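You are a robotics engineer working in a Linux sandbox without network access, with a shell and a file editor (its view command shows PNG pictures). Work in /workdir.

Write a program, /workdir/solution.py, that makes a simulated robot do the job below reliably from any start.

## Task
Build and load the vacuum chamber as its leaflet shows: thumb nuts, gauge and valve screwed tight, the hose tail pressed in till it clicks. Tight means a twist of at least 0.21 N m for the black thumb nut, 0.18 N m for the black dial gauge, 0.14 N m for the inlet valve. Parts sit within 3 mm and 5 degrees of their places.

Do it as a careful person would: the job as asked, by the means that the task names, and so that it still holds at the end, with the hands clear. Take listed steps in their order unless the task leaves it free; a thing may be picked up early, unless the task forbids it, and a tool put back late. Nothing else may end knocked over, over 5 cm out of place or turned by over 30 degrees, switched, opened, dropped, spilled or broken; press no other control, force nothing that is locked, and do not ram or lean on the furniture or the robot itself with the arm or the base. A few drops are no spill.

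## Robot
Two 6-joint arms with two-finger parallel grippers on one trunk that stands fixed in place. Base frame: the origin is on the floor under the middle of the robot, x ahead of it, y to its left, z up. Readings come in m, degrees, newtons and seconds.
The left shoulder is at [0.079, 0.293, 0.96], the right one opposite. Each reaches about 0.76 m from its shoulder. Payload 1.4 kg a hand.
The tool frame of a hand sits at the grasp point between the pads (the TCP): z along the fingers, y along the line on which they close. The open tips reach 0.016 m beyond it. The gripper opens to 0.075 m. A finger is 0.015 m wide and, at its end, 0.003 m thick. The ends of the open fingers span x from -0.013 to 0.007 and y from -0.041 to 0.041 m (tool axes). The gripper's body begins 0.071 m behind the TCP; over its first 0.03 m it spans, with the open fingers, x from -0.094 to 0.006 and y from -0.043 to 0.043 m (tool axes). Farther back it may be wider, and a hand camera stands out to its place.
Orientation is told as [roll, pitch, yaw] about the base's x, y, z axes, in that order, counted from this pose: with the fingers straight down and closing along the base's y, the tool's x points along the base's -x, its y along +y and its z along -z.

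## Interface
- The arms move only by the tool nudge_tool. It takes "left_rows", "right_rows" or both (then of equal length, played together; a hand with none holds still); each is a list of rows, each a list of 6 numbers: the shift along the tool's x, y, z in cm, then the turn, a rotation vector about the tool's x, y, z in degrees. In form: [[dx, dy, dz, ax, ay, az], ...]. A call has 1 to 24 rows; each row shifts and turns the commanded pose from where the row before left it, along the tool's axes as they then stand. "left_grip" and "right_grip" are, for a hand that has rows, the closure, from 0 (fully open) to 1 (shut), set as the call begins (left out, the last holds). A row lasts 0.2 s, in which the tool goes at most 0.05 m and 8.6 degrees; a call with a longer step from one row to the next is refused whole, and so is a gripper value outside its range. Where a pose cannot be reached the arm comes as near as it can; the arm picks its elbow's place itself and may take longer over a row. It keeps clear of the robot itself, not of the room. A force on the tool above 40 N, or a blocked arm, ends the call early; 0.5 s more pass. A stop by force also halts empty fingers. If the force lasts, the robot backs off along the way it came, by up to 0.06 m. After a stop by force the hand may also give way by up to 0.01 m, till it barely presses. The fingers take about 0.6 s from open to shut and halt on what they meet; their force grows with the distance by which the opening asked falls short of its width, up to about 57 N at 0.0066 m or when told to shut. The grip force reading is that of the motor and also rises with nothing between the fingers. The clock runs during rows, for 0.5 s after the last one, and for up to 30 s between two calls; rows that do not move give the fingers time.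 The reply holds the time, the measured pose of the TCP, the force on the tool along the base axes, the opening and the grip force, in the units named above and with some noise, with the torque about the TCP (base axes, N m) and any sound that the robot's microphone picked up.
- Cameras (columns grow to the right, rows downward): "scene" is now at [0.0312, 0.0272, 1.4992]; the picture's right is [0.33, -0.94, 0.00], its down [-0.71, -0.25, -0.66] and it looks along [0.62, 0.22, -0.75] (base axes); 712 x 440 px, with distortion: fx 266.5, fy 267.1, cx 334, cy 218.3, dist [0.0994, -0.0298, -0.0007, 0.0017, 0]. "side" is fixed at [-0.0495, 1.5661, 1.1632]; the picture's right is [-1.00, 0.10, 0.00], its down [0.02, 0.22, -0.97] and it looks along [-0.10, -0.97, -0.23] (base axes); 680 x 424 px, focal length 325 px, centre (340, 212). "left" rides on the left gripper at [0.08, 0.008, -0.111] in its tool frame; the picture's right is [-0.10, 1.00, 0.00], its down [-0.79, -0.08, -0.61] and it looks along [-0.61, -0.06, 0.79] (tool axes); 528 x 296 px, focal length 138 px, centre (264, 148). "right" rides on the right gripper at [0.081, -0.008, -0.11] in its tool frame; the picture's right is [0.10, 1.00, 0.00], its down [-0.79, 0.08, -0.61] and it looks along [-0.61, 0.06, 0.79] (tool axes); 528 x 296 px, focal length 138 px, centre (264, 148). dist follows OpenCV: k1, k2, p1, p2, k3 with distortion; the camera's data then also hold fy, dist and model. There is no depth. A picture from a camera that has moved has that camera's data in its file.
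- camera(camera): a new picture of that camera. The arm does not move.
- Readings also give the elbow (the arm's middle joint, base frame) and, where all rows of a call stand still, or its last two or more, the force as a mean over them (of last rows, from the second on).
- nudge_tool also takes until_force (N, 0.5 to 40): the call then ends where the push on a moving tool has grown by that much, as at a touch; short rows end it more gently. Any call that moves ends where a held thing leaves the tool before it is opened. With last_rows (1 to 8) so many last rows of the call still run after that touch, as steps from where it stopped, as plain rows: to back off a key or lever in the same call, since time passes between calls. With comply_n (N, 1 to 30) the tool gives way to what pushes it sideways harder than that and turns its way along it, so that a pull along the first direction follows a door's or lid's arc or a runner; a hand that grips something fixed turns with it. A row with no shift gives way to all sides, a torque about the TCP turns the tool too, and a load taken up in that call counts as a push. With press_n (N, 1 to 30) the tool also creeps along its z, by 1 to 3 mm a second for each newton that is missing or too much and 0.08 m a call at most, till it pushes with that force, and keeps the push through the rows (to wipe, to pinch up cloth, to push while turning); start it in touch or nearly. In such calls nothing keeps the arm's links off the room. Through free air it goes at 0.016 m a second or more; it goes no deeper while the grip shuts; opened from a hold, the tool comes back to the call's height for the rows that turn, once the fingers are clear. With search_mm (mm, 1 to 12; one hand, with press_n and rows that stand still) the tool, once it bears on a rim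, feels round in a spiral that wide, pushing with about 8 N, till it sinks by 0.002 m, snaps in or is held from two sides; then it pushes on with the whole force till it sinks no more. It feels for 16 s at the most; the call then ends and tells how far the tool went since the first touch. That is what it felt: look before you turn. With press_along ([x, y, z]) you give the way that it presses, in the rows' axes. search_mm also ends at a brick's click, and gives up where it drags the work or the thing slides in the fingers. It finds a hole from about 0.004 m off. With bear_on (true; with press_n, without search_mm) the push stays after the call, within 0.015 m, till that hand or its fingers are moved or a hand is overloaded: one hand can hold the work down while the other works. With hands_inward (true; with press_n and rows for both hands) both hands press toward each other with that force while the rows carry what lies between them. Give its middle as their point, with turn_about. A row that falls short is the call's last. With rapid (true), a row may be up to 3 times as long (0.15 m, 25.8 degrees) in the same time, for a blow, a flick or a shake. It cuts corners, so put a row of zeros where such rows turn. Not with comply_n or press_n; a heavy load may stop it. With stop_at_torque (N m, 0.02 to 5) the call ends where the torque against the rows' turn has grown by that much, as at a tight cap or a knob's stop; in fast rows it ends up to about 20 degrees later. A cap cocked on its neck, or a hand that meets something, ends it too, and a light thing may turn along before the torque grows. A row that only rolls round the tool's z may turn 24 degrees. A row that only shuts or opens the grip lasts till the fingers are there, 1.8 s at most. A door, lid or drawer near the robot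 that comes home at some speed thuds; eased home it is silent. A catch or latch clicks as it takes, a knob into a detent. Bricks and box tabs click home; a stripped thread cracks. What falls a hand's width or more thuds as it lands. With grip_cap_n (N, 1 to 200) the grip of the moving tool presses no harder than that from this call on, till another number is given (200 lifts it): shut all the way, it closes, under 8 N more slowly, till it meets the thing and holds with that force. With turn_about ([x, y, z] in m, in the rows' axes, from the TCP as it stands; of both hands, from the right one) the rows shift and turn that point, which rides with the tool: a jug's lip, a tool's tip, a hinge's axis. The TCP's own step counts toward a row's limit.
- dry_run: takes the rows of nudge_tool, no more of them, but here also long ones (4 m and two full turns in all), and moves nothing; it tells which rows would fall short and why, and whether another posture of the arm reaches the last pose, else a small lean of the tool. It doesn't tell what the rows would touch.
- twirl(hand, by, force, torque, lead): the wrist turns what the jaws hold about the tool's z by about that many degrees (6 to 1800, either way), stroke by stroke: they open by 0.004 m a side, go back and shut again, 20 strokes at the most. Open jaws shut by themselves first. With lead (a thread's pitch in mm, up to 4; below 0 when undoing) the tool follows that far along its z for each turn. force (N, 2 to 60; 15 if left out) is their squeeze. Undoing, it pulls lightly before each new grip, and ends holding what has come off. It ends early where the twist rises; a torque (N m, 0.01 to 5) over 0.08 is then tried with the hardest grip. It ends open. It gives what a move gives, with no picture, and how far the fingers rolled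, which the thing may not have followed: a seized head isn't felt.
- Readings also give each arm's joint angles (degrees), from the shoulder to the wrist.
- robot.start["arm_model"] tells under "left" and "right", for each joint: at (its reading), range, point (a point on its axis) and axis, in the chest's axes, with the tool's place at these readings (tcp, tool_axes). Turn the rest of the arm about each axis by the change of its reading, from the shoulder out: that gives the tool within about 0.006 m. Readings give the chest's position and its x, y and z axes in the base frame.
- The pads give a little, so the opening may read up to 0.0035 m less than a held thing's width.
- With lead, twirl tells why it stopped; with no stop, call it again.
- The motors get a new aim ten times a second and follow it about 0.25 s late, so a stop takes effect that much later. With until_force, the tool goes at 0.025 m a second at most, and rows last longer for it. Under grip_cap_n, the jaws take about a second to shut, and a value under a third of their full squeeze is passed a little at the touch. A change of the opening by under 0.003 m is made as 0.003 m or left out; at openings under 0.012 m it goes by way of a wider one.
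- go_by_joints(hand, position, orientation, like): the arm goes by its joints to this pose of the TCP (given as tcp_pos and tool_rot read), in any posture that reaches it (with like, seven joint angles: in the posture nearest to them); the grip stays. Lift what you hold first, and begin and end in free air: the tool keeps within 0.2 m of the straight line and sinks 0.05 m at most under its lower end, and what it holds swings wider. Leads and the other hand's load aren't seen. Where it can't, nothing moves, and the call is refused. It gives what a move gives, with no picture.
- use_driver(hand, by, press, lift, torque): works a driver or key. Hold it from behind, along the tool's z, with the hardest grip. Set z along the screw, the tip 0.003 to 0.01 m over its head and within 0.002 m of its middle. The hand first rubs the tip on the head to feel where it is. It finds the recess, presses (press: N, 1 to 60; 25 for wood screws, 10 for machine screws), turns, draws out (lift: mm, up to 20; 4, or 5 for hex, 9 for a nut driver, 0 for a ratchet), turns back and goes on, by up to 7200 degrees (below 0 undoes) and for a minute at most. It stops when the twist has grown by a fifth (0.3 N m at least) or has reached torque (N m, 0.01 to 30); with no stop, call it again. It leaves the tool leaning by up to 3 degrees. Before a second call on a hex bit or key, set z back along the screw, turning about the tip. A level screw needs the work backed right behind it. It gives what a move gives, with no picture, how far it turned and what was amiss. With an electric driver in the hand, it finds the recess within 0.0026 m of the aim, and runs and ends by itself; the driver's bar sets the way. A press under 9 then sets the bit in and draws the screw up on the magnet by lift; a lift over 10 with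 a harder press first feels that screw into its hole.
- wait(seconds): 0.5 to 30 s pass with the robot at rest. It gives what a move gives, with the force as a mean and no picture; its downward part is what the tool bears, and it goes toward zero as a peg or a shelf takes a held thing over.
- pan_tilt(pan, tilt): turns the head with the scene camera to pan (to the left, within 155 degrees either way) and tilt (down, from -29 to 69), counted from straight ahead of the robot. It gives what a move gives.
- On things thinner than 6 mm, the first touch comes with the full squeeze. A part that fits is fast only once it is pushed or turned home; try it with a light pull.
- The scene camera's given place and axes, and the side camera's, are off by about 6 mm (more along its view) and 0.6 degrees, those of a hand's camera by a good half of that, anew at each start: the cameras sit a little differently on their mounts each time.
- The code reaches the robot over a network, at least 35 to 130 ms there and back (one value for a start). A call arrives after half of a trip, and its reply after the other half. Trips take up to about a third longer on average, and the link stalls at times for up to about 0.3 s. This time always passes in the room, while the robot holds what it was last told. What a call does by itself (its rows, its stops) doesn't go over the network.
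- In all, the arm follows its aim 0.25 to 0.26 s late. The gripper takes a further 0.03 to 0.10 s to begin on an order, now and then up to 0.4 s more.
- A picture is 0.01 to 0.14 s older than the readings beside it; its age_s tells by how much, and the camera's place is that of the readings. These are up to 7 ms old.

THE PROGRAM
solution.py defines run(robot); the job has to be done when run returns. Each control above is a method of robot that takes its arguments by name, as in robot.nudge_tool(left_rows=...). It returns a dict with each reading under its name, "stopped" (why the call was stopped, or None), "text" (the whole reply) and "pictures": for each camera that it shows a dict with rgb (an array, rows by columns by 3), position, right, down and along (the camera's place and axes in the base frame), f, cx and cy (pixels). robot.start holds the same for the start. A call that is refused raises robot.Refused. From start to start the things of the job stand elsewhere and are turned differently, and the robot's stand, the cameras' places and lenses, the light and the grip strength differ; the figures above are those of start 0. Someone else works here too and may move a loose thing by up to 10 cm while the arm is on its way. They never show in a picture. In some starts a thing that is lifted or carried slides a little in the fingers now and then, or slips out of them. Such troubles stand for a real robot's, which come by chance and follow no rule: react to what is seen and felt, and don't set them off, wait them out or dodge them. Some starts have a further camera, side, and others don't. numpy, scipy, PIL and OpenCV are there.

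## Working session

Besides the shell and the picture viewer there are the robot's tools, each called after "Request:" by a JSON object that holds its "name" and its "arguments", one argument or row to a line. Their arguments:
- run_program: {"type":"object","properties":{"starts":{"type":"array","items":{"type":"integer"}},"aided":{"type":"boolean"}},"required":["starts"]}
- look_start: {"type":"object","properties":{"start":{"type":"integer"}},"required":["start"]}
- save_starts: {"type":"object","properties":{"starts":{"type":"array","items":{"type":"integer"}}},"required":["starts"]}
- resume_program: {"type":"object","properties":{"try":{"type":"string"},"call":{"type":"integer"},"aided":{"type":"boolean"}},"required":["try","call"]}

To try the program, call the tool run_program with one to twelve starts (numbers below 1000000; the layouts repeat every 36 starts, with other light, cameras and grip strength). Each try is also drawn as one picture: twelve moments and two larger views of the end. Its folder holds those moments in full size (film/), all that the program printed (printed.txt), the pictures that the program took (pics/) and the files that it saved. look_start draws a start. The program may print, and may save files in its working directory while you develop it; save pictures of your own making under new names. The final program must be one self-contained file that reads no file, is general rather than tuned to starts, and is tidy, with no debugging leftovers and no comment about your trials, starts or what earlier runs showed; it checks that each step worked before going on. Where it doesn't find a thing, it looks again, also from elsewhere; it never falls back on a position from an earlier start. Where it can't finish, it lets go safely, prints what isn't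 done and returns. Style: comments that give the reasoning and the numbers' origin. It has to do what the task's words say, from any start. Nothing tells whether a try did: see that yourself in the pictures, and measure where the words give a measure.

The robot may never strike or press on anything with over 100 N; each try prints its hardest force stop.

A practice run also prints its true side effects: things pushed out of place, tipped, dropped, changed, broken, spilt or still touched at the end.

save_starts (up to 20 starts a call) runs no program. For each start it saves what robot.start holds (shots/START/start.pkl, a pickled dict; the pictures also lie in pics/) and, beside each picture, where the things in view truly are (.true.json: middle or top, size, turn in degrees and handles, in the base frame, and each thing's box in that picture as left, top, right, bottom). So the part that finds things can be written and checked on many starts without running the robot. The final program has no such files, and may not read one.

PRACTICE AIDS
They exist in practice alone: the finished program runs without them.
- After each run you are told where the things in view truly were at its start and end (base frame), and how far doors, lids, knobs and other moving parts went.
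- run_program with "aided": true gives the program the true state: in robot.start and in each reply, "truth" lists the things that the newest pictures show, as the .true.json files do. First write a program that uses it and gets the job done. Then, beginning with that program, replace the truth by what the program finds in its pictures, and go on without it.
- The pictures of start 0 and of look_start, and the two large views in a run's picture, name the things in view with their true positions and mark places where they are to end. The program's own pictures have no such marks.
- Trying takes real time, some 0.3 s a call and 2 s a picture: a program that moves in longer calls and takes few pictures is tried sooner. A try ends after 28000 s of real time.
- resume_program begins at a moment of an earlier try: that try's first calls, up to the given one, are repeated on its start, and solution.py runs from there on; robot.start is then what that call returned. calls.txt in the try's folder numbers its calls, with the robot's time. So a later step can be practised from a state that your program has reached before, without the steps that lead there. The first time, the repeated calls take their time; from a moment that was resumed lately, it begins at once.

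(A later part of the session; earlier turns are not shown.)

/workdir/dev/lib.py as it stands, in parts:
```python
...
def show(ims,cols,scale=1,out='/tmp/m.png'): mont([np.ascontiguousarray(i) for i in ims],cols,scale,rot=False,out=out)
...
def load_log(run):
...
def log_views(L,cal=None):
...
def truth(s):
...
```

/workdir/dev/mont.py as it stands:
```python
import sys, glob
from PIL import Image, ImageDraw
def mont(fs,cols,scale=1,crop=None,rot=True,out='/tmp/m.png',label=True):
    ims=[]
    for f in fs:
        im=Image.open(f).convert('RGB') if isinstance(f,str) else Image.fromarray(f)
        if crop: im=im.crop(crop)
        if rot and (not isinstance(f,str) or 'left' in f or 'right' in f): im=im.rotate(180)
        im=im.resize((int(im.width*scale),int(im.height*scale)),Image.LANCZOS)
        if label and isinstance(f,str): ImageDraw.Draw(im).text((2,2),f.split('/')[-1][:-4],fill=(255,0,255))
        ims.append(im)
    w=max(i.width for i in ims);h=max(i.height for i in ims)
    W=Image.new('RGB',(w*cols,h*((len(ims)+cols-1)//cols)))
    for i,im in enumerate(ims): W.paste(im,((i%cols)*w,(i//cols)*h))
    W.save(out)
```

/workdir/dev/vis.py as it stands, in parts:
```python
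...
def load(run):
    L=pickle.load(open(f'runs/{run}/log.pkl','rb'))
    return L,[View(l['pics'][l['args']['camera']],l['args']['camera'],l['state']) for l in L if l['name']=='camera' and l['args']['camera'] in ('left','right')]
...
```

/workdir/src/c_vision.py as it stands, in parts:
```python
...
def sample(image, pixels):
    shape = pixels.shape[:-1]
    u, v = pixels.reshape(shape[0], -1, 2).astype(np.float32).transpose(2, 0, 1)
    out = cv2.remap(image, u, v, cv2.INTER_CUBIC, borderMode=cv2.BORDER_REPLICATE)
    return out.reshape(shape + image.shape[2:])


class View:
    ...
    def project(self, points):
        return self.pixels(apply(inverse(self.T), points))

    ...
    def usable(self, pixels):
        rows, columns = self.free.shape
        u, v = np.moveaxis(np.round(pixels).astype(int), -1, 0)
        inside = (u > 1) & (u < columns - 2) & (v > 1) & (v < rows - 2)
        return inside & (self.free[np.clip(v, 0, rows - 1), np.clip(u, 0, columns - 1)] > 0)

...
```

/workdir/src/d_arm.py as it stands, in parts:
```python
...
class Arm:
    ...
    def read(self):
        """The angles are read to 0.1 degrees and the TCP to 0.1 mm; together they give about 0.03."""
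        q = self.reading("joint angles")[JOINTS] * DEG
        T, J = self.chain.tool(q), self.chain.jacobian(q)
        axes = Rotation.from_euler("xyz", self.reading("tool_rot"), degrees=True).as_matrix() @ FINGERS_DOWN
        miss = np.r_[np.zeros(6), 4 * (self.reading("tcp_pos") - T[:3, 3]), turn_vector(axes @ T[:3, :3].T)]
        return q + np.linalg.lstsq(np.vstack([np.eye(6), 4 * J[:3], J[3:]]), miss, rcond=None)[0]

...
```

```bash
cd /workdir; cat src/e_calibration.py src/f_parts.py src/h_planning.py
```

```text
# ---------------------------------------------------------------------------
# Calibration. The hands lie degrees off their readings because each joint's zero is
# off; that, and how each camera sits, is found from features that several pictures share.
# ---------------------------------------------------------------------------

def features(view):
    """SIFT on the picture as it would look straight down, and square to the leaflets."""
    grey, sift = cv2.cvtColor(view.rgb, cv2.COLOR_RGB2GRAY), cv2.SIFT_create(1200, contrastThreshold=0.02)
    focal = max(260.0, 1.3 * view.f)
    places, marks = [np.zeros((0, 2))], [np.zeros((0, 128), np.float32)]
    for ahead in (-EZ, unit(np.array([0.84, 0, -0.53]))):
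        H = (np.array([[focal, 0, 450], [0, focal, 450], [0, 0, 1]])
             @ np.array([-EY, np.cross(ahead, -EY), ahead]) @ view.T[:3, :3] @ np.linalg.inv(view.K))
        image = cv2.warpPerspective(grey, H, (900, 900), flags=cv2.INTER_CUBIC)
        mask = cv2.erode(cv2.warpPerspective(view.free * 255, H, (900, 900)), np.ones((13, 13)))
        keys, found = sift.detectAndCompute(image, mask)
        if keys:
            # OpenCV's SIFT gives places a quarter of a pixel too far.
            back = np.column_stack([np.array([k.pt for k in keys]) - 0.25, np.ones(len(keys))]) @ np.linalg.inv(H).T
            ahead_of_lens = back[:, 2] > 0
            places.append((back[:, :2] / back[:, 2:])[ahead_of_lens])
            marks.append(np.sqrt(found / found.sum(1, keepdims=True))[ahead_of_lens])
    return np.vstack(places), np.vstack(marks)


def shared_features(views):
    found, pairs = [features(view) for view in views], []
    for (i, (a, marks_a)), (j, (b, marks_b)) in itertools.combinations(enumerate(found), 2):
        if len(a) and len(b) and norm(views[i].T[:3, 3] - views[j].T[:3, 3]) > 0.03:
            alike = marks_a @ marks_b.T
            partner = alike.argmax(1)
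            mutual = (alike.argmax(0)[partner] == np.arange(len(a))) & (alike.max(1) > 0.93)
            pairs.append((i, j, a[mutual], b[partner[mutual]]))
    return pairs


def ray_gaps(a, b, pixels_a, pixels_b, limit):
    """Angles by which matched rays miss each other, and their slopes by both cameras' poses."""
    ray_a, ray_b, baseline = a.rays(pixels_a), b.rays(pixels_b), b.T[:3, 3] - a.T[:3, 3]
    cos = np.sum(ray_a * ray_b, 1)
    far_a = (ray_a @ baseline - cos * (ray_b @ baseline)) / (1 - cos ** 2 + 1e-9)
    far_b = (cos * (ray_a @ baseline) - ray_b @ baseline) / (1 - cos ** 2 + 1e-9)
    to_a = (ray_a * far_a[:, None] + ray_b * far_b[:, None] + baseline) / 2
    to_b = to_a - baseline
    scale = 1 / np.hypot(far_a, far_b)
    gap = unit(np.cross(ray_a, ray_b)) @ baseline * scale
    height = a.T[2, 3] + to_a[:, 2]
    good = ((np.abs(gap) < limit) & (np.minimum(far_a, far_b) > 0.06) & (np.maximum(far_a, far_b) < 1.3)
            & (cos < np.cos(5 * DEG)) & (height > 0.68) & (height < 1.15))
    n = unit(np.cross(to_a, to_b))
    slopes = np.hstack([-n, -np.cross(to_a, n), n, np.cross(to_b, n)]) * scale[:, None]
    return gap[good], slopes[good]


def calibrate(arms, views):
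    """Set the arms' offsets and mounts; returns the scene camera's mounting error.

    The unknowns are 6 offsets and 6 mount errors per arm, 6 for the scene camera, and for
    each picture the little that these leave over (play in the gears: 0.5 mm, 0.12 degrees).
    """
    pairs, count = shared_features(views), 30 + 6 * len(views)
    mount_spread = np.repeat([3 * MM, 0.35 * DEG], 3)
    spread = np.concatenate([np.array([1, 1, 1, 2.5, 2.5, 2.5]) * DEG, mount_spread] * 2
                            + [2 * mount_spread] + [np.repeat([0.5 * MM, 0.12 * DEG], 3)] * len(views))
    given_mounts, given_poses, x = [arm.mount for arm in arms], [view.T for view in views], np.zeros(count)

    # The fingertips tell where the camera sits on the hand, which no feature in the room does.
    sightings = []
    for arm in arms:
        own = [copy.copy(view) for view in views if view.arm is arm]
        for view in own:
            view.T = arm.mount
        wires = finger_outline(FULL_OPENING)
        shift, _ = max((Outline(view, wires, np.eye(4), masked=False).best_shift(9) for view in own),
                       key=lambda found: found[1])
        guess = pose(at=arm.mount[:3, :2] @ shift * 0.12 / own[0].f)
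        sightings.append(Fit(own, wires, np.eye(4), (4, 4, 4, 0.4, 0.4, 0.4), reaches=(5, 5, 4, 3, 2, 1.5, 1.5),
                             start=guess, masked=False))

    def place_all(x):
        for k, arm in enumerate(arms):
            arm.offsets, arm.mount = x[12 * k:12 * k + 6], nudged(x[12 * k + 6:12 * k + 12]) @ given_mounts[k]
        for k, view in enumerate(views):
            if view.arm:
                view.arm.locate(view)
            else:
                view.T = given_poses[k] @ nudged(x[24:30])
            rest = x[30 + 6 * k:36 + 6 * k]
            view.T = pose(turn(rest[3:]) @ view.T[:3, :3], view.T[:3, 3] + rest[:3])
        return np.array([view.T for view in views])

    for limit in np.repeat([0.1, 0.04, 0.015, 0.007, 0.004], 3):
        moved = [place_all(x + 1e-6 * e) for e in np.eye(count)[:30]]
        poses = place_all(x)
        by_unknown = np.hstack([np.array([np.hstack([m[:, :3, 3] - poses[:, :3, 3], turn_vector(
            m[:, :3, :3] @ poses[:, :3, :3].transpose(0, 2, 1))]).ravel() / 1e-6 for m in moved]).T, np.eye(count - 30)])
        H, g, matches = np.zeros((count - 30, count - 30)), np.zeros(count - 30), np.zeros(len(views))
        for i, j, pixels_a, pixels_b in pairs:
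            gap, slopes = ray_gaps(views[i], views[j], pixels_a, pixels_b, limit)
            if len(gap) >= 6:
                w = 1 / (1 + (4 * gap / limit) ** 2) ** 2 / max(limit / 2, 0.004) ** 2
                both = np.r_[6 * i:6 * i + 6, 6 * j:6 * j + 6]
                H[np.ix_(both, both)] += slopes.T @ (slopes * w[:, None])
                g[both] -= slopes.T @ (w * gap)
                matches[[i, j]] += len(gap)
        H, g = by_unknown.T @ H @ by_unknown + np.diag(spread ** -2), by_unknown.T @ g - x / spread ** 2
        for k, fit in enumerate(sightings):
            # Tenfold less than the fit claims: its pictures all show the same edges.
            own, seen, weight = slice(12 * k + 6, 12 * k + 12), inverse(fit.T), fit.information / 3
            H[own, own] += weight
            g[own] += weight @ (np.r_[seen[:3, 3], turn_vector(seen)] - x[own])
        x = x + np.linalg.solve(H, g)
    place_all(x)
    if any(sum(n for n, view in zip(matches, views) if view.arm is arm) < 300 for arm in arms):
        raise Failed("too few shared features to calibrate the arms")
    return nudged(x[24:30])


# ---------------------------------------------------------------------------
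# The parts. Sizes (mm) were measured from close-up pictures. A part's origin is the
# middle of the face it stands on; the base's label and the gauge's dial face its -y.
# ---------------------------------------------------------------------------

TABLE = 0.74
LIGHT, BLUE, RED = (1, -0.4, 0.4), (-0.4, -0.5, 0.8), (-0.3, 1, 0)
STEEL_ON_BLUE, STEEL_ON_WOOD, BRASS = (1, 0.2, -0.3), (0, -0.7, 0.7), (0, 0.6, -1)
RODS = [(0, 74), (-56.7, -47.6), (56.7, -47.6)]
POCKETS = (-24, 0, 24)
PORTS = {"gauge": (-32, 0), "valve": (32, 0)}


def mark(radius, z, **more):
    """A circle drawn on a face: the mouth of a hole."""
    return Round(radius, (z - 0.1, z), edges="t", clear=True, **more)


def base_solids():
    solids = [Round(88, (0, 12), tone=BLUE), Round(46.25, (12, 25.6), hole=43.65, edges="tT", tone=STEEL_ON_BLUE),
              box((-30.2, 30.2), (-76, -70.1), (12, 12.1), edges="t", tone=STEEL_ON_BLUE)]
    for side in (1, -1):
        solids.append(box((-30, 30), (-1.6, 1.6), (12, 20), at=(0, 17.75 * side), edges="t", tone=STEEL_ON_BLUE))
        solids.append(box((-1.7, 1.7), (-8, 8), (12, 20), at=(40.3 * side, 0), edges="t", tone=STEEL_ON_BLUE))
    for at in RODS:
        solids += [hexagon(7.6, (12, 17.7), at=at, edges="t", tone=STEEL_ON_BLUE),
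                   Round(3.9, (17.7, 132), at=at, edges="s"), Round(3.9, (132, 159.3), at=at, edges="ts")]
    return solids


def lid_solids():
    a = np.arange(72) * 5 * DEG
    circle = np.column_stack([np.cos(a), np.sin(a)])
    rim = np.vstack([63 * circle] + [14.1 * circle[::3] + at for at in RODS])
    solids = [Prism(rim[ConvexHull(rim).vertices], (0, 6), edges="t", tone=STEEL_ON_WOOD)]
    solids += [mark(4.6, 6, at=at, tone=DARK) for at in RODS]
    for at in PORTS.values():
        solids += [Round(18.3, (6, 6.5), at=at, edges="t", tone=BRASS), hexagon(15, (6.5, 16), at=at, edges=""),
                   mark(7, 14.7, at=at, tone=DARK)]
    return solids


def cradle_walls():
    return ([box((-37.5, 37.5), (-2, 2), (0, 20), at=(0, 13 * side)) for side in (1, -1)]
            + [box((-1.2, 1.2), (-15, 15), (0, 20), at=(x, 0)) for x in (-36.3, -12, 12, 36.3)]
            + [box((-37.5, 37.5), (-15, 15), (0, 4))])


def gauge_solids():
    dial = pose(turn(90 * DEG * EX), (0, 0, 42 * MM))
    return [Round(26, (-11, 11), frame=dial), box((-6.7, 6.7), (-6.7, 6.7), (3, 17), edges="s"),
            Round(9.8, (0, 3), edges="bs"), Round(6.4, (-12, 0), edges="bs")]


def valve_solids():
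    return [hexagon(11.5, (0, 8), edges="bs"), Round(11, (8, 30), edges="s"), Round(9.5, (30, 43.7), edges="ts"),
            mark(5, 43.7, tone=DARK), box((-16.5, 16.5), (-20, -15.2), (13, 23), tone=RED),
            Round(6.4, (-12, 0), edges="bs")]


TRAY_TOP = 18
PEGS = [(55.7 * k, 0) for k in range(-2, 3)]
TRAY_PLACES = [("washer", (*at, 26)) for at in PEGS[:3]] + [("ring", (*at, 26)) for at in PEGS[3:]] + [
    ("gauge", (-105.4, 65.5, TRAY_TOP)), ("valve", (-47.8, 65.5, TRAY_TOP)), ("tail", (-4, 65.5, TRAY_TOP))] + [
    ("blank", (37.1 + 44.5 * k, 65.5, 5)) for k in range(3)]

# kind: (solids as the cameras see them, how many times it repeats in a full turn; 0 for round)
SHAPES = {
    "base": (base_solids(), 1),
    "black gasket": ([Round(59.8, (0, 4), hole=48.5, edges="tbTB", tone=DARK)], 0),
    "cradle": ([box((-37.4, 37.4), (-14.9, 14.9), (0, 20), tone=LIGHT)] + [
        box((-10, 10), (-10.3, 10.3), (19.9, 20), at=(x, 0), edges="t", tone=DARK, clear=True) for x in POCKETS], 2),
    "blank": ([box((-10, 10), (-10, 10), (0, 80))], 4),
    "sinker": ([box((-38.8, 38.8), (-14.8, 14.8), (0, 12), edges="ts"), Round(6.5, (12, 24), edges="ts")], 2),
    "tube": ([Round(54, (0, 110), hole=48.8, edges="tbsT", clear=True)], 0),
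    "red gasket": ([Round(59.8, (0, 10), hole=46.8, edges="tbT", tone=RED)], 0),
    "lid": (lid_solids(), 1),
    "washer": ([Round(11, (0, 2), edges="tb"), mark(4.45, 2)], 0),
    "nut": ([Round(14.9, (4, 15), tone=DARK), Round(8, (0, 4), edges=""), mark(4, 15, tone=DARK)], 0),
    "ring": ([Round(10, (0, 3), hole=6.8, edges="tbT", tone=BLUE)], 0),
    "gauge": (gauge_solids(), 1),
    "valve": (valve_solids(), 1),
    "tail": ([Round(7, (0, 9)), Round(4, (9, 33), edges="ts"), Round(4.4, (-12, 0), edges="bs")], 0),
    "tray": ([box((-141, 147), (-26, 93.4), (0, TRAY_TOP), edges="tb")], 1),
}
BODIES = {  # where what a finger meets differs from what a camera sees
    "cradle": cradle_walls(),
    "tube": SHAPES["tube"][0],
    "tray": SHAPES["tray"][0] + [Round(5.5, (TRAY_TOP, 26), at=at) for at in PEGS],
}


class Thing:
    """A part or an obstacle, at the pose T."""

    def __init__(self, kind, T, body=None):
        self.kind, self.T = kind, T
        self.solids, self.symmetry = SHAPES.get(kind, ([], 1))
        self.body = body or BODIES.get(kind) or [s for s in self.solids if not s.clear]
        self.corners = np.vstack([apply(s.frame, np.column_stack([ring, np.full(len(ring), z)]))
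                                  for s in self.body for ring in [s.footprint()] for z in (s.low, s.high)])
        self.bounds = self.corners.min(0), self.corners.max(0)
        self.fitted = False  # built into the chamber

    def distance(self, points, far):
        """Distance of points from the thing; any over `far` may be given as too small, but not under it."""
        p = apply(inverse(self.T), points)
        distance = norm(np.maximum(np.maximum(self.bounds[0] - p, p - self.bounds[1]), 0))
        near = distance < far
        if near.any():
            distance[near] = np.min([s.distance(p[near]) for s in self.body], 0)
        return distance

    def yaws(self, step=10 * DEG):
        """The turns about its own axis that leave it looking the same."""
        return np.arange(0, 2 * np.pi - 1e-6, 2 * np.pi / self.symmetry if self.symmetry else step)


# ---------------------------------------------------------------------------
# Keeping clear. An arm is a cloud of balls (x, y, z, radius); the robot itself keeps
# clear only of its own body.
# ---------------------------------------------------------------------------

def finger_balls():
    """One finger with its pad at y = 0: a wedge, narrow at the tip. Rows: z, back edge's x, thickness."""
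    balls = []
    for z, back, thick in ((14, -6, 3), (10.5, -9.5, 3.4), (6, -13.5, 4), (0, -19, 4.8), (-8, -26, 6), (-17, -34, 9),
                           (-28, -45, 14), (-42, -60, 20), (-57, -94, 26)):
        r = thick / 2
        count = int((FINGER_FRONT - back - thick) / max(1.7 * r, 4)) + 2
        balls += [(x, r, z, r) for x in np.linspace(back + r, FINGER_FRONT - r, count)]
    return np.array(balls)


FINGER_BALLS = finger_balls()


def hand_balls(sign, opening):
    fingers = FINGER_BALLS + [0, opening / MM / 2, 0, 0]
    plate = [(x, y, -80, 14) for x in np.linspace(-82, -6, 5) for y in (-31, -10.5, 10.5, 31)]
    motor = [(-44, 0, z, 31) for z in (-110, -135, -160, -185)] + [(-82, 0, -102, 14)]
    camera = [(x, sign * x / 10, -120, 7) for x in range(-10, 75, 10)] + [(87, 8.5 * sign, -119, 17)]
    return np.vstack([fingers, fingers * [1, -1, 1, 1], plate, motor, camera]) * MM


def arm_balls(arm, q, opening, load=None):
    """Middles (..., n, 3) and radii for joint angles q; `load` is more balls in the tool's axes."""
    T, points, axes = arm.chain.frames(q)
    hand = hand_balls(arm.chain.sign, opening)
    hand = hand if load is None else np.vstack([hand, load])
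    shoulder, elbow, knuckle, wrist = (points[..., k, :] for k in (1, 2, 3, 4))
    out = arm.chain.sign * axes[..., 4, :]
    links = [wrist + 0.06 * out, knuckle + 0.04 * out] + [
        a + share * (b - a) for a, b in ((knuckle, elbow), (elbow, shoulder)) for share in (0, 0.2, 0.4, 0.6)]
    middles = np.concatenate([np.stack(links, -2),
                              hand[:, :3] @ np.swapaxes(T[..., :3, :3], -1, -2) + T[..., None, :3, 3]], -2)
    return middles, np.r_[np.full(len(links), 0.045), hand[:, 3]]


LINK_BALLS = 10
TRUNK = [box((-100, 150), (-440, 440), (780, 865)), Round(40, (865, 1600))]


class Space:
    """What one arm has to keep clear of: the table, the trunk, the things and the other arm."""

    def __init__(self, arm, things, other, load=None):
        self.arm, self.load, self.things = arm, load, list(things) + [Thing("trunk", np.eye(4), TRUNK)]
        middles, radii = arm_balls(other, other.q, FULL_OPENING, other.load)
        self.other = middles[radii > 5 * MM], radii[radii > 5 * MM]
        self.other_bounds = middles.min(0) - 0.15, middles.max(0) + 0.15

    def gaps(self, q, opening, far=0.03):
        """Each ball's gap to the nearest obstacle, up to `far`."""
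        middles, radii = arm_balls(self.arm, q, opening, self.load)
        points, radii = middles.reshape(-1, 3), np.broadcast_to(radii, middles.shape[:-1]).ravel()
        gap = np.minimum(points[:, 2] - TABLE - radii, far)
        for thing in self.things:
            reach = apply(thing.T, thing.corners)
            near = np.all((points > reach.min(0) - (far + radii)[:, None])
                          & (points < reach.max(0) + (far + radii)[:, None]), 1)
            if near.any():
                gap[near] = np.minimum(gap[near], thing.distance(points[near], far + radii[near]) - radii[near])
        near = (radii > 5 * MM) & np.all((points > self.other_bounds[0]) & (points < self.other_bounds[1]), 1)
        if near.any():
            # The robot's own guard bends a move that brings the arms within a few centimetres.
            between = (cdist(points[near], self.other[0]) - self.other[1]).min(1) - radii[near] - 0.025
            gap[near] = np.minimum(gap[near], between)
        return gap.reshape(middles.shape[:-1])

    def clearance(self, q, opening):
        return self.gaps(q, opening).min(-1)

    def leg(self, a, b):
        count = int(np.abs((b - a) * [0.6, 0.6, 0.5, 0.3, 0.2, 0.15]).sum() / 0.015) + 2
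        return np.linspace(a, b, count)

    def route(self, start, goal, opening, margin=0.018):
        """Joint angles from start to goal with `margin` all round; near its ends, with what these have."""
        ends = self.chain_points(np.array([start, goal]))
        at_ends = self.gaps(np.array([start, goal]), opening) - 1.5 * MM

        def clear(a, b):
            path = self.leg(a, b)
            gone = norm(self.chain_points(path)[:, None] - ends).max(-1)
            wanted = np.minimum((at_ends + 0.15 * gone[..., None]).min(1), margin)
            return np.all(self.gaps(path, opening) >= wanted)

        if clear(start, goal):
            return self.leg(start, goal)
        random = np.random.default_rng(0)
        trees = [[start]], [[goal]]
        for attempt in range(400):
            tree, other = trees[attempt % 2], trees[1 - attempt % 2]
            branch = tree[0] if attempt < 40 else tree[random.integers(len(tree))]
            via = self.higher(branch[-1], other[0][0], random)
            if via is not None and clear(branch[-1], via):
                tree.append(branch + [via])
                for far_branch in sorted(other, key=lambda b: len(b) + norm(b[-1] - via))[:4]:
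                    if clear(via, far_branch[-1]):
                        corners = (tree[-1] + far_branch[::-1])[::1 - 2 * (attempt % 2)]
                        return np.vstack([self.leg(a, b) for a, b in zip(corners, corners[1:])])
        raise Failed(f"no clear way for the {self.arm.side} arm")

    def chain_points(self, q):
        T = self.arm.chain.tool(q)
        return np.stack([T[..., :3, 3], T[..., :3, :3] @ np.array([0.087, 0, -0.119]) + T[..., :3, 3]], -2)

    def higher(self, q, toward, random):
        """A random posture above q; the hand tips outward where it has to, to get that high."""
        chain = self.arm.chain
        if random.random() < 0.4:
            q = q + random.uniform(0, 0.6) * (toward - q) + random.normal(0, 8 * DEG, 6)
        T = chain.tool(q)
        out = unit((T[:3, 3] - chain.root) * [1, 1, 0])
        by = random.uniform(0.03, 0.2) * EZ - random.uniform(0, 0.12) * out * (random.random() < 0.4)
        for tip in np.arange(0, 50, 10) * DEG:
            via = chain.solve(pose(turn(tip * np.cross(out, EZ)) @ T[:3, :3], T[:3, 3] + by))
            if self.arm.room(via) > 2 * DEG:
                return via
        return None
```

```bash
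cd /workdir; cat build.py dev/tail.py dev/lib.py dev/t1.py dev/t2.py
```

```text
"""python build.py [final | dev] [extra.py] [--state file.pkl]"""
import sys, glob, re, base64, zlib
args=sys.argv[1:]; final='final' in args
text=''.join(open(f).read() for f in sorted(glob.glob('/workdir/src/*.py')))
if final:
    text=''.join(l for l in text.splitlines(True) if not l.rstrip().endswith('#dev'))
else:
    text+='\n'+open('/workdir/dev/tail.py').read()
    if '--state' in args:
        text+='\nSTATE=%r\n'%base64.b64encode(zlib.compress(open(args[args.index('--state')+1],'rb').read()))
    for a in args:
        if a.endswith('.py'): text+='\n'+open(a).read()
compile(text,'solution.py','exec'); open('/workdir/solution.py','w').write(text); print(len(text.splitlines()),'lines')
import pickle, time, traceback, base64, zlib, io
np.set_printoptions(precision=2,suppress=True,linewidth=200)
LOG=[]; NOTES=[]; STATE=None; CALLS=[0]; T0=time.time()
def _slim(r):
    r={k:v for k,v in r.items() if k not in('arm_model',) and not (k=='text' and len(LOG)==0)}
    if r.get('pictures'): r['pictures']={c:{k:v for k,v in p.items() if k!='rgb'} for c,p in r['pictures'].items()}
    return r
def _call(self,name,**arguments):
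    if not LOG: LOG.append(dict(name='start',n=CALLS[0],args={},reply=_slim(self.robot.start)))
    try: reply=getattr(self.robot,name)(**arguments)
    except self.robot.Refused as refusal:
        CALLS[0]+=1; note('REFUSED',name,str(refusal)[:200]); raise Failed(f"{name} was refused: {refusal}") from None
    CALLS[0]+=1; LOG.append(dict(name=name,n=CALLS[0],args=arguments,reply=_slim(reply),wall=time.time()-T0))
    extra=[l for l in reply.get('text','').split('\n') if l and not l.startswith(('clock','left_','right_','chest','head'))]
    if extra and name!='camera': note('   ~',' | '.join(extra)[:400])
    self.readings.update(reply); return reply
Link.call=_call
def note(*a):
    NOTES.append(f'{CALLS[0]:4d} '+' '.join(f'{x:.2f}' if isinstance(x,float) else str(x) for x in a))
    with open('notes.txt','a') as f: f.write(NOTES[-1]+'\n')
def save_log(): pickle.dump(LOG,open('log.pkl','wb'))
def guarded(f):
    def run(robot):
        try: f(robot)
        except Exception: note(traceback.format_exc()); print(traceback.format_exc()[-700:])
        finally: note('wall',time.time()-T0,'cpu',time.process_time()); save_log()
    return run
"""dev: loads src/*.py into one namespace and adds offline helpers"""
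import glob, pickle, sys, os, json
sys.path.insert(0,'/workdir/dev')
for _f in sorted(glob.glob('/workdir/src/*.py')): exec(compile(open(_f).read(),_f,'exec'))
from mont import mont
np.set_printoptions(precision=3,suppress=True,linewidth=170)
def read_tool(s,h): return pose(Rotation.from_euler('xyz',s[h+'_tool_rot'],degrees=True).as_matrix()@FINGERS_DOWN,s[h+'_tcp_pos'])
def draw(v,items,scale=3,boxsize=None,centre=None,masked=True,rot=False,col=(255,0,255)):
    im=cv2.resize(v.rgb,None,fx=scale,fy=scale,interpolation=cv2.INTER_CUBIC); U=[np.zeros((0,2))]
    for m,T in items:
        o=Outline(v,m,T,[i for i in items if i[0] is not m and not isinstance(i[0][0],Wire)],masked); U.append(o.at)
        for u in (o.at+.5)*scale-.5: cv2.circle(im,(int(round(u[0])),int(round(u[1]))),0 if scale<7 else 1,col,-1)
    if boxsize is not None:
        U=np.vstack(U); c=v.project(np.array(centre)) if centre is not None else (U.min(0)+U.max(0))/2 if len(U) else v.middle
        bw,bh=(boxsize,boxsize) if np.isscalar(boxsize) else boxsize
        x0=int(np.clip(c[0]*scale-bw/2,0,im.shape[1]-bw)); y0=int(np.clip(c[1]*scale-bh/2,0,im.shape[0]-bh)); im=im[y0:y0+bh,x0:x0+bw]
    return np.ascontiguousarray(im[::-1,::-1] if rot else im)
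def shape_fit(views,poses,make,P,free,reach=1.5,iters=4,spread=(1,1,1,.2,.2,.2),masked=True,others=(),quiet=False):
    """shape parameters (mm) and one pose per view, each held toward its start"""
    P0=list(poses); W=np.diag(1/(np.array(spread)*np.repeat([MM,DEG],3))**2)
    for it in range(iters):
        nf=len(free); H=np.zeros((nf,nf)); bb=np.zeros(nf); st=[]; ss=0;sw=0
        for v,To,Tp in zip(views,poses,P0):
            mk=(lambda P: make(P,v)) if make.__code__.co_argcount==2 else make
            o=Outline(v,mk(P),To,others,masked); eye=inverse(o.to_camera)[:3,3]; Js=[]
            if len(o.at)<6: st.append((np.zeros((6,6)),np.zeros((6,nf)),np.zeros(6))); continue
            for k in free:
                X2=np.vstack([c for s in mk({**P,k:P[k]+1e-4}) for c in s.curves(eye)])[:,:3]
                Js.append(((o.pixels(X2[o.shown])-o.at)*o.normals).sum(1)/1e-4 if len(X2)==len(o.shown) else np.zeros(len(o.at)))
            Js=np.stack(Js,1); d,w=o.measure(reach); w=o.weights*w/(1+(d/(reach*.5))**2)**2/.25; J=o.jacobian(); back=inverse(To)@Tp
            A=np.linalg.inv(J.T@(J*w[:,None])+W); B=J.T@(Js*w[:,None]); c=J.T@(w*d)+W@np.r_[back[:3,3],turn_vector(back)]
            H+=Js.T@(Js*w[:,None])-B.T@A@B; bb+=Js.T@(w*d)-B.T@A@c; st.append((A,B,c)); ss+=(w*d*d).sum(); sw+=w.sum()
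        x=np.linalg.solve(H+np.eye(nf)*.3,bb)
        P={**P,**{k:P[k]+dx for k,dx in zip(free,x)}}; poses=[To@nudged(A@(c-B@x)) for To,(A,B,c) in zip(poses,st)]
    if not quiet: print({k:round(float(P[k]),2) for k in free},'rms',round(np.sqrt(ss/sw),3))
    return P,poses
def ortho(V,To,z,ext,res=.25,centre=(0,0),mode='median',hide=None):
    xs=np.arange(-ext,ext,res)+res/2; X=np.stack(np.meshgrid(xs+centre[0],-xs+centre[1]),-1); X=np.dstack([X,np.full(X.shape[:2],z)])*MM; out=[]
    for k,v in enumerate(V):
        T=To[k] if isinstance(To,list) else To
        uv=v.project(apply(T,X)); im=sample(v.rgb,uv).astype(np.float32); im[~v.usable(uv)]=np.nan; out.append(im)
    import warnings; warnings.simplefilter('ignore')
    return np.nan_to_num((np.nanmedian if mode=='median' else np.nanmean)(out,0)).clip(0,255).astype(np.uint8)
def ticks(im,x0,y1,res,step=10):
    h,w=im.shape[:2]; im=np.ascontiguousarray(im)
    for x in np.arange(np.ceil(x0/step)*step,x0+w*res,step): u=int((x-x0)/res); cv2.line(im,(u,0),(u,8),(255,0,255)); cv2.putText(im,f'{x:.0f}',(u-8,20),0,.35,(255,0,255))
    for y in np.arange(np.floor(y1/step)*step,y1-h*res,-step): u=int((y1-y)/res); cv2.line(im,(0,u),(8,u),(255,0,255)); cv2.putText(im,f'{y:.0f}',(10,u+4),0,.35,(255,0,255))
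    return im
class FakeLink:
    def __init__(s,start): s.readings=dict(start); s.pic=None
    def call(s,name,**k): return {'pictures':s.pic}
def replay(run,start=None):
    """arms and views of a logged run"""
    L=pickle.load(open(f'/workdir/runs/{run}/log.pkl','rb'))
    st=L[0]['start'] if 'start' in L[0] else pickle.load(open(f'/workdir/shots/{start}/start.pkl','rb'))
    link=FakeLink(st); arms={h:Arm(link,h) for h in ('left','right')}; V=[]
    for i,l in enumerate(L):
        if l['name']=='camera':
            c=l['args']['camera']; link.readings.update(l['state']); link.pic=l['pics']
            V.append(arms[c].look() if c in arms else View(l['pics'][c])); V[-1].index=i; V[-1].state=l['state']
    return L,arms,V
def load1():
    """start 1 close-ups (009) and base views (006), bundle adjusted"""
    L,arms,V=replay('009_start1',1); L6,_,V6=replay('006_start1',1)
    cal,P,P6=pickle.load(open('/workdir/runs/009_start1/cal.pkl','rb'))
    for h in arms: arms[h].offsets,arms[h].mount=cal[h]
    for v,T in zip(V+V6,P+P6): v.T=T
    return arms,V,V6
def sideview(v,T,xr,zr,res=.25,y=0,step=None):
    """picture resampled on the plane y=const of frame T (mm)"""
    xs=np.arange(xr[0],xr[1],res)+res/2; zs=np.arange(zr[1],zr[0],-res)-res/2
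    X,Z=np.meshgrid(xs,zs); P=np.dstack([X,0*X+y,Z])*MM
    uv=v.project(apply(T,P)); im=sample(v.rgb,uv); im[~v.usable(uv)]=0
    return ticks(im,xr[0],zr[1],res,step or (10 if res<.6 else 50))
def facing(v,x,y,z=.74):
    """frame at (x,y,z) whose -y points to the camera"""
    d=np.array([x,y])-v.T[:2,3]; return flat(x,y,z,np.arctan2(d[1],d[0])-np.pi/2)
def top(V,T,z,ext,res=.25,centre=(0,0),mode='median'): return ticks(ortho(V,T,z,ext,res,centre,mode),centre[0]-ext,centre[1]+ext,res)
def show(ims,cols,scale=1,out='/tmp/m.png'): mont([np.ascontiguousarray(i) for i in ims],cols,scale,rot=False,out=out)
def nearest(V,p,n,margin=12):
    vs=[v for v in V if v.arm and v.usable(v.project(np.array(p))+np.array([[0,0],[margin,0],[-margin,0],[0,margin],[0,-margin]])).all()]
    return sorted(vs,key=lambda v:apply(inverse(v.T),p)[2])[:n]
def measure_part(V,make,P,T,free,n=12,others=(),h=.01,spread=(4,4,3,.5,.5,3),reaches=(4,3,2,1.5,1.5),masked=True):
    vs=nearest(V,T[:3,3]+h*EZ,n)
    for i in range(2):
        f=Fit(vs,make(P),T,spread,others,reaches=reaches if i==0 else (2,1.5),start=None if i==0 else f.T)
        P,poses=shape_fit(vs,[f.T]*len(vs),make,P,free,reach=2 if i==0 else 1.5,iters=4,spread=(1,1,1,.2,.2,.2),others=others,quiet=i==0)
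    print('  at',f.T[:3,3]*1000,'yaw',yaw_of(f.T)/DEG,'tilt',tilt_of(f.T)/DEG,'match',round(f.match,2),len(vs))
    return P,vs,poses
from PIL import Image
def load_log(run):
    d=glob.glob(f'/workdir/runs/{int(run):03d}_*')[0] if str(run).isdigit() else f'/workdir/runs/{run}'
    L=pickle.load(open(d+'/log.pkl','rb')); state={}
    fs={c:sorted(glob.glob(d+f'/pics/*_{c}.png'),key=lambda f:int(os.path.basename(f).split('_')[0])) for c in ('left','right','scene','side')}
    for l in L:
        state={**state,**l['reply']}; l['state']=state
        for c,p in (l['reply'].get('pictures') or {}).items():
            if fs[c]: p['file']=fs[c].pop(0)
    return L
def with_rgb(pics): return {c:{**p,'rgb':np.array(Image.open(p['file']).convert('RGB'))} for c,p in pics.items() if 'file' in p}
def log_views(L,cal=None):
    link=FakeLink({**L[0]['reply'],'pictures':with_rgb(L[0]['reply']['pictures'])}); arms={h:Arm(link,h) for h in ('left','right')}; V=[]
    if cal:
        for h in arms: arms[h].offsets,arms[h].mount=cal[h]
    for l in L:
        if l['name']=='camera':
            c=l['args']['camera']; link.readings.update(l['state']); link.pic=with_rgb(l['reply']['pictures'])
            V.append(arms[c].look() if c in arms else View(link.pic[c])); V[-1].n=l['n']; V[-1].state=l['state']
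    return arms,V
KIND={'chamber base':'base','flat black gasket':'black gasket','red rim gasket':'red gasket','clear chamber tube':'tube','white blank cradle':'cradle','steel sinker weight':'sinker','chamber lid':'lid','maple pen blank':'blank','wide steel washer':'washer','blue sealing ring':'ring','black thumb nut':'nut'}
def truth(s):
    out={}
    for f in glob.glob(f'/workdir/shots/{s}/pics/*.true.json'):
        for t in json.load(open(f))['things']:
            k=KIND.get(t['name'],t['name']); T=flat(*t['centre'][:2],t['foot_top_z'][0],t['yaw']*DEG)
            if k=='lid': T=T@flat(0,-.0125,0)
            if not any(norm(T[:3,3]-U[:3,3])<.005 for U in out.get(k,[])): out.setdefault(k,[]).append(T)
    return out
CAL={'left': ([0.013627476866144078, 0.015391980890515028, 0.0015081009653762022, 0.003252111324493132, -0.010222636324708014, -0.03146706711420324], [[-0.10401341708540919, -0.7874294844587068, -0.6075656475405042, 0.07908516203869477], [0.9945719853598388, -0.08406222855633892, -0.06131971679265275, 0.010567836635428273], [-0.0027883693453374585, -0.6106458455891085, 0.7918989053289297, -0.10781532080129143], [0.0, 0.0, 0.0, 1.0]]), 'right': ([-0.020002974722661215, 0.01879556993076282, 0.00213767980524003, 0.047054925455847545, 0.002459634614144851, 0.024383379424726924], [[0.09380981872080751, -0.7904098875108545, -0.6053527299324317, 0.07768016989647178], [0.9955880080213989, 0.0757334811715081, 0.055398177890869114, -0.0040022604022160535], [0.0020582020194307407, -0.6078788115691509, 0.7940271495671443, -0.11058682842307208], [0.0, 0.0, 0.0, 1.0]])}

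def _t(robot):
    link=Link(robot); A={h:Arm(link,h) for h in ('left','right')}; l,r=A['left'],A['right']
    for h in A: A[h].offsets,A[h].mount=map(np.array,CAL[h])
    def jmove(a,T,pace=.03):
        q=a.chain.solve(T); a.follow(a.timed(np.linspace(a.q,q,20),pace)); note(a.side,'miss mm',(a.tool[:3,3]-T[:3,3])*1000,'deg',(a.q-q)/DEG)
    def rpy(*x): return Rotation.from_euler('xyz',x,degrees=True).as_matrix()@FINGERS_DOWN
    jmove(r,pose(rpy(0,-40,40),(.22,-.3,1.05)))
    for y in (0,-85,60):
        jmove(l,pose(rpy(0,-10,y),(.27,.10,1.0)))
        if y==0: R=rpy(0,-75,90); jmove(r,pose(R,np.array((.27,-.12,1.0))-R@[.081,0,-.11]))
        r.look()
    jmove(r,pose(rpy(0,-30,30),(.3,-.15,1.0)))
    B=pose(turn(np.array([-1.045,.73,-90.404])*DEG),(.42,.14178,.7335))
    rod=apply(B,(-.0567,-.0476,.06)); R=hand_axes(-20*DEG,30*DEG); G=pose(R,rod)
    jmove(l,pose(R,(.25,.25,.98)))
    l.grip(.04); pre=shifted(G,-.07*turn(-20*DEG*EZ)@EX)
    jmove(l,shifted(pre,.12*EZ)); l.move(pre,.015); l.look(); l.move(G); note('at rod',(l.tool[:3,3]-rod)*1000); l.look()
    l.grip(0); note('opening',l.opening*1000,l.reading('finger_force')); r.look()
    for k in range(3):
        G=shifted(G,np.array([-.02,0,0])); l.move(G,.005,free=False); note('pull',(l.tool[:3,3]-G[:3,3])*1000,l.reading('contact_force'),(l.aim-l.read())/DEG)
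    r.look(); l.look()
    l.rest(2)
    for k in range(3):
        G=shifted(G,np.array([0,0,.015])); l.move(G,.005,free=False); note('lift',(l.tool[:3,3]-G[:3,3])*1000,l.reading('contact_force'),(l.aim-l.read())/DEG)
    r.look(); G=shifted(G,np.array([0,0,-.045])); l.move(G,.005); l.grip(.04); l.move(shifted(G,-.06*turn(-20*DEG*EZ)@EX))
    # stiffness: closed fingers on the table
    P=pose(hand_axes(-20*DEG,15*DEG),(.27,.245,.775)); l.grip(0); l.move(P)
    for k in range(8):
        a=l.aim.copy(); a[1]+=1.5*DEG; l.send([a]*4); note('J2',(l.aim-l.read())/DEG,l.tool[:3,3]*1000,link.readings.get('left_mean force'),l.reading('moment'))
    for j in (0,2,3,4,5):
        a=l.aim.copy(); b=a.copy(); b[j]+=3*DEG*(1 if j!=2 else -1); l.send([b]*4); note('J',j+1,(l.aim-l.read())/DEG,l.tool[:3,3]*1000,link.readings.get('left_mean force'),l.reading('moment')); l.send([a]*2)
    l.rest(); l.move(shifted(P,.03*EZ))
    for d in ((2,0),(0,2),(-1,-1),(.6,-.6),(-3,1)):
        goal=l.tool[:3,3]+np.r_[d,0]*MM; n=CALLS[0]; ok=l.trim(np.zeros(3),goal); note('trim',d,ok,CALLS[0]-n,(l.tool[:3,3]-goal)*1000)
    for k in range(4):
        q=l.q; q2=q.copy(); q2[1]+=(1.2 if k%2==0 else -1.2)*DEG; l.rest(); l.follow(np.linspace(q,q2,5)[1:]); note('J2 only',(l.q-q2)/DEG)
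    note(l.friction.T/DEG)
run=guarded(_t)
SURVEY=[((.30,.42,.99),5,10,0),((.47,.44,.98),-20,30,15),((.50,.22,.98),-25,28,-20),((.36,.22,.98),-55,20,-35),((.33,.13,.99),10,20,25),((.45,.05,.99),-35,42,0),((.27,.26,.97),-30,5,10)]
def _t(robot):
    link=Link(robot); A={h:Arm(link,h) for h in ('left','right')}
    fence=Thing('all',flat(),[box((170,900),(-900,900),(700,915))])
    def go(a,q):
        o=A['left' if a.side=='right' else 'right']; t=time.process_time()
        path=Space(a,[fence],o).route(a.q,q,.075); a.follow(a.timed(path,.035)); note(a.side,len(path),time.process_time()-t,(a.q-q)/DEG)
    def park(a): go(a,a.chain.solve(pose(hand_axes(55*DEG*a.chain.sign,25*DEG),(.24,.56*a.chain.sign,1.06))))
    for a in A.values(): park(a)
    link.call('pan_tilt',pan=4,tilt=55); link.call('camera',camera='scene')
    for a in A.values():
        s=a.chain.sign
        for p,h,l,r in SURVEY:
            go(a,a.chain.solve(pose(hand_axes(s*h*DEG,l*DEG,s*r*DEG),np.array(p)*[1,s,1]))); a.look()
        park(a)
    link.call('pan_tilt',pan=-20,tilt=45); link.call('camera',camera='scene')
run=guarded(_t)
```

View /workdir/start0/pics/000_scene.png

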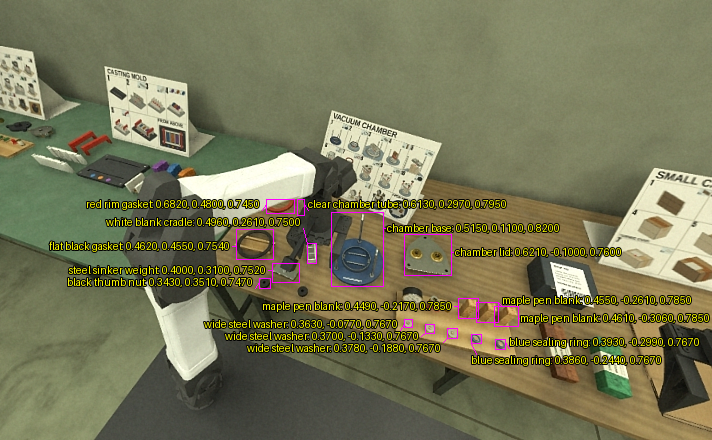

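```bash
cd /workdir; ls runs/011_start0 runs/011_start0/pics; cat dev/mont.py; cat > /tmp/a.py <<'E'
exec(open('/workdir/dev/lib.py').read())
ims=[]
for s in (0,8,13,14):
    L=load_log(f'011_start{s}'); arms,V=log_views(L)
    ims.append(V[0].rgb[60:400,100:640])
show(ims,2,1.7)
E
python /tmp/a.py
```

```text
runs/011_start0:
cal.pkl
calls.txt
film
film.png
log.pkl
notes.txt
pics
printed.txt
solution.py

runs/011_start0/pics:
000_left.json
000_left.png
000_right.json
000_right.png
000_scene.json
000_scene.png
000_side.json
000_side.png
005_scene.json
005_scene.png
007_left.json
007_left.png
010_left.json
010_left.png
012_left.json
012_left.png
015_left.json
015_left.png
019_left.json
019_left.png
021_left.json
021_left.png
024_left.json
024_left.png
028_right.json
028_right.png
031_right.json
031_right.png
033_right.json
033_right.png
036_right.json
036_right.png
039_right.json
039_right.png
041_right.json
041_right.png
044_right.json
044_right.png
048_scene.json
048_scene.png
import sys, glob
from PIL import Image, ImageDraw
def mont(fs,cols,scale=1,crop=None,rot=True,out='/tmp/m.png',label=True):
    ims=[]
    for f in fs:
        im=Image.open(f).convert('RGB') if isinstance(f,str) else Image.fromarray(f)
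        if crop: im=im.crop(crop)
        if rot and (not isinstance(f,str) or 'left' in f or 'right' in f): im=im.rotate(180)
        im=im.resize((int(im.width*scale),int(im.height*scale)),Image.LANCZOS)
        if label and isinstance(f,str): ImageDraw.Draw(im).text((2,2),f.split('/')[-1][:-4],fill=(255,0,255))
        ims.append(im)
    w=max(i.width for i in ims);h=max(i.height for i in ims)
    W=Image.new('RGB',(w*cols,h*((len(ims)+cols-1)//cols)))
    for i,im in enumerate(ims): W.paste(im,((i%cols)*w,(i//cols)*h))
    W.save(out)
```

View /tmp/m.png

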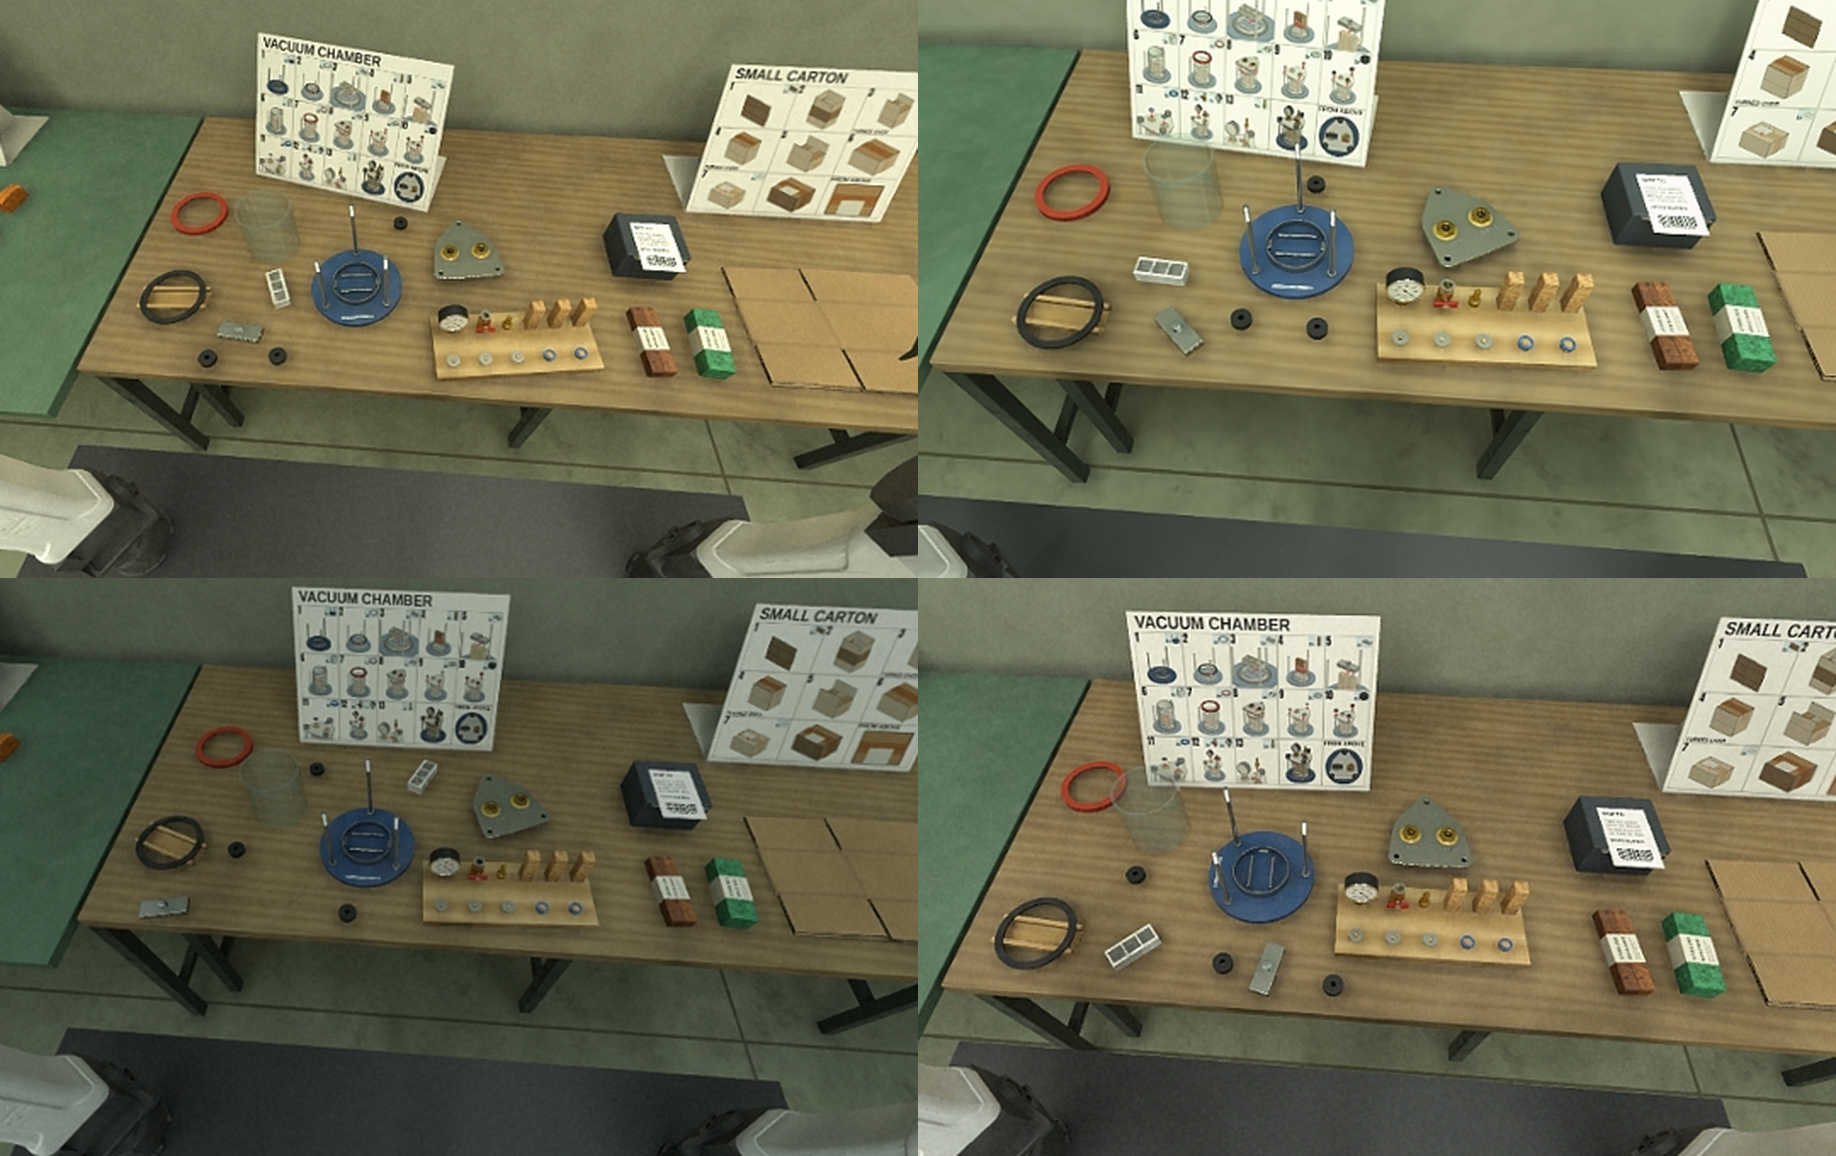

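```bash
cd /workdir; cat > /tmp/a.py <<'E'
exec(open('/workdir/dev/lib.py').read())
for s in (0,2,3,6,8,10,11,12,13,14):
    L=load_log(f'011_start{s}'); arms,V=log_views(L)
    G=np.stack(np.meshgrid(np.arange(.36,.66,.01),np.arange(-.1,.5,.01),[.74]),-1).reshape(-1,3)
    out=[]
    for c in (None,arms['left'],arms['right']):
        px=[]
        for v in V:
            if v.arm is c:
                uv=v.project(G); ok=v.usable(uv); px.append(sample(v.rgb,uv)[ok])
        out.append(np.median(np.vstack(px),0))
    per=[np.median(sample(v.rgb,v.project(G))[v.usable(v.project(G))],0)[1] for v in V[1:8]]
    print(s,*out,per)
print(truth(0).keys())
t=json.load(open(glob.glob('/workdir/shots/0/pics/*scene.true.json')[0])); print(t.keys()); print(t['things'][0])
E
python /tmp/a.py; python - <<'E'
import pickle
c=pickle.load(open('/workdir/runs/011_start0/cal.pkl','rb')); print(type(c),[type(x) for x in c])
E
```

```text
0 [132. 116.  77.] [123. 106.  72.] [114. 102.  69.] [np.float64(107.0), np.float64(100.0), np.float64(100.0), np.float64(105.0), np.float64(123.0), np.float64(105.0), np.float64(107.0)]
2 [145. 130.  86.] [141. 130.  92.] [145. 139.  98.] [np.float64(127.0), np.float64(132.0), np.float64(124.0), np.float64(132.0), np.float64(131.0), np.float64(120.0), np.float64(140.0)]
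3 [130. 114.  74.] [123. 114.  80.] [128. 121.  85.] [np.float64(113.0), np.float64(123.0), np.float64(132.0), np.float64(115.0), np.float64(109.0), np.float64(100.0), np.float64(113.0)]
6 [122.5 106.   72. ] [139. 122.  83.] [117. 103.  70.] [np.float64(124.0), np.float64(131.0), np.float64(115.0), np.float64(126.0), np.float64(117.0), np.float64(126.0), np.float64(116.0)]
8 [138. 125.  85.] [147. 135.  95.] [153. 134.  90.] [np.float64(127.0), np.float64(134.0), np.float64(147.0), np.float64(135.0), np.float64(141.0), np.float64(112.0), np.float64(140.0)]
10 [115.  97.  64.] [107.  91.  61.] [114. 103.  72.] [np.float64(88.0), np.float64(88.0), np.float64(88.0), np.float64(101.0), np.float64(96.0), np.float64(79.0), np.float64(90.0)]
11 [136. 124.  81.] [131. 112.  72.] [158. 143.  96.] [np.float64(123.0), np.float64(117.0), np.float64(107.0), np.float64(110.0), np.float64(110.0), np.float64(94.0), np.float64(114.0)]
12 [146. 131.  91.] [126. 117.  84.] [135. 126.  90.] [np.float64(114.0), np.float64(132.0), np.float64(112.0), np.float64(116.0), np.float64(119.0), np.float64(116.0), np.float64(116.5)]
13 [84. 78. 54.] [123. 116.  83.] [126. 121.  87.] [np.float64(119.0), np.float64(115.0), np.float64(119.0), np.float64(115.0), np.float64(125.0), np.float64(116.0), np.float64(108.0)]
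14 [122. 106.  75.] [115. 104.  77.] [121. 106.  74.] [np.float64(98.0), np.float64(101.0), np.float64(111.0), np.float64(101.0), np.float64(112.0), np.float64(104.0), np.float64(111.0)]
dict_keys(['base', 'black gasket', 'red gasket', 'tube', 'cradle', 'sinker', 'lid', 'blank', 'washer', 'ring', 'nut'])
dict_keys(['time_s', 'things'])
{'name': 'chamber base', 'centre': [0.515, 0.11, 0.82], 'size': [0.176, 0.176, 0.16], 'yaw': -83.0, 'tilt': 0, 'foot_top_z': [0.74, 0.9], 'box': [331, 212, 383, 286]}
<class 'tuple'> [<class 'dict'>, <class 'list'>]
```

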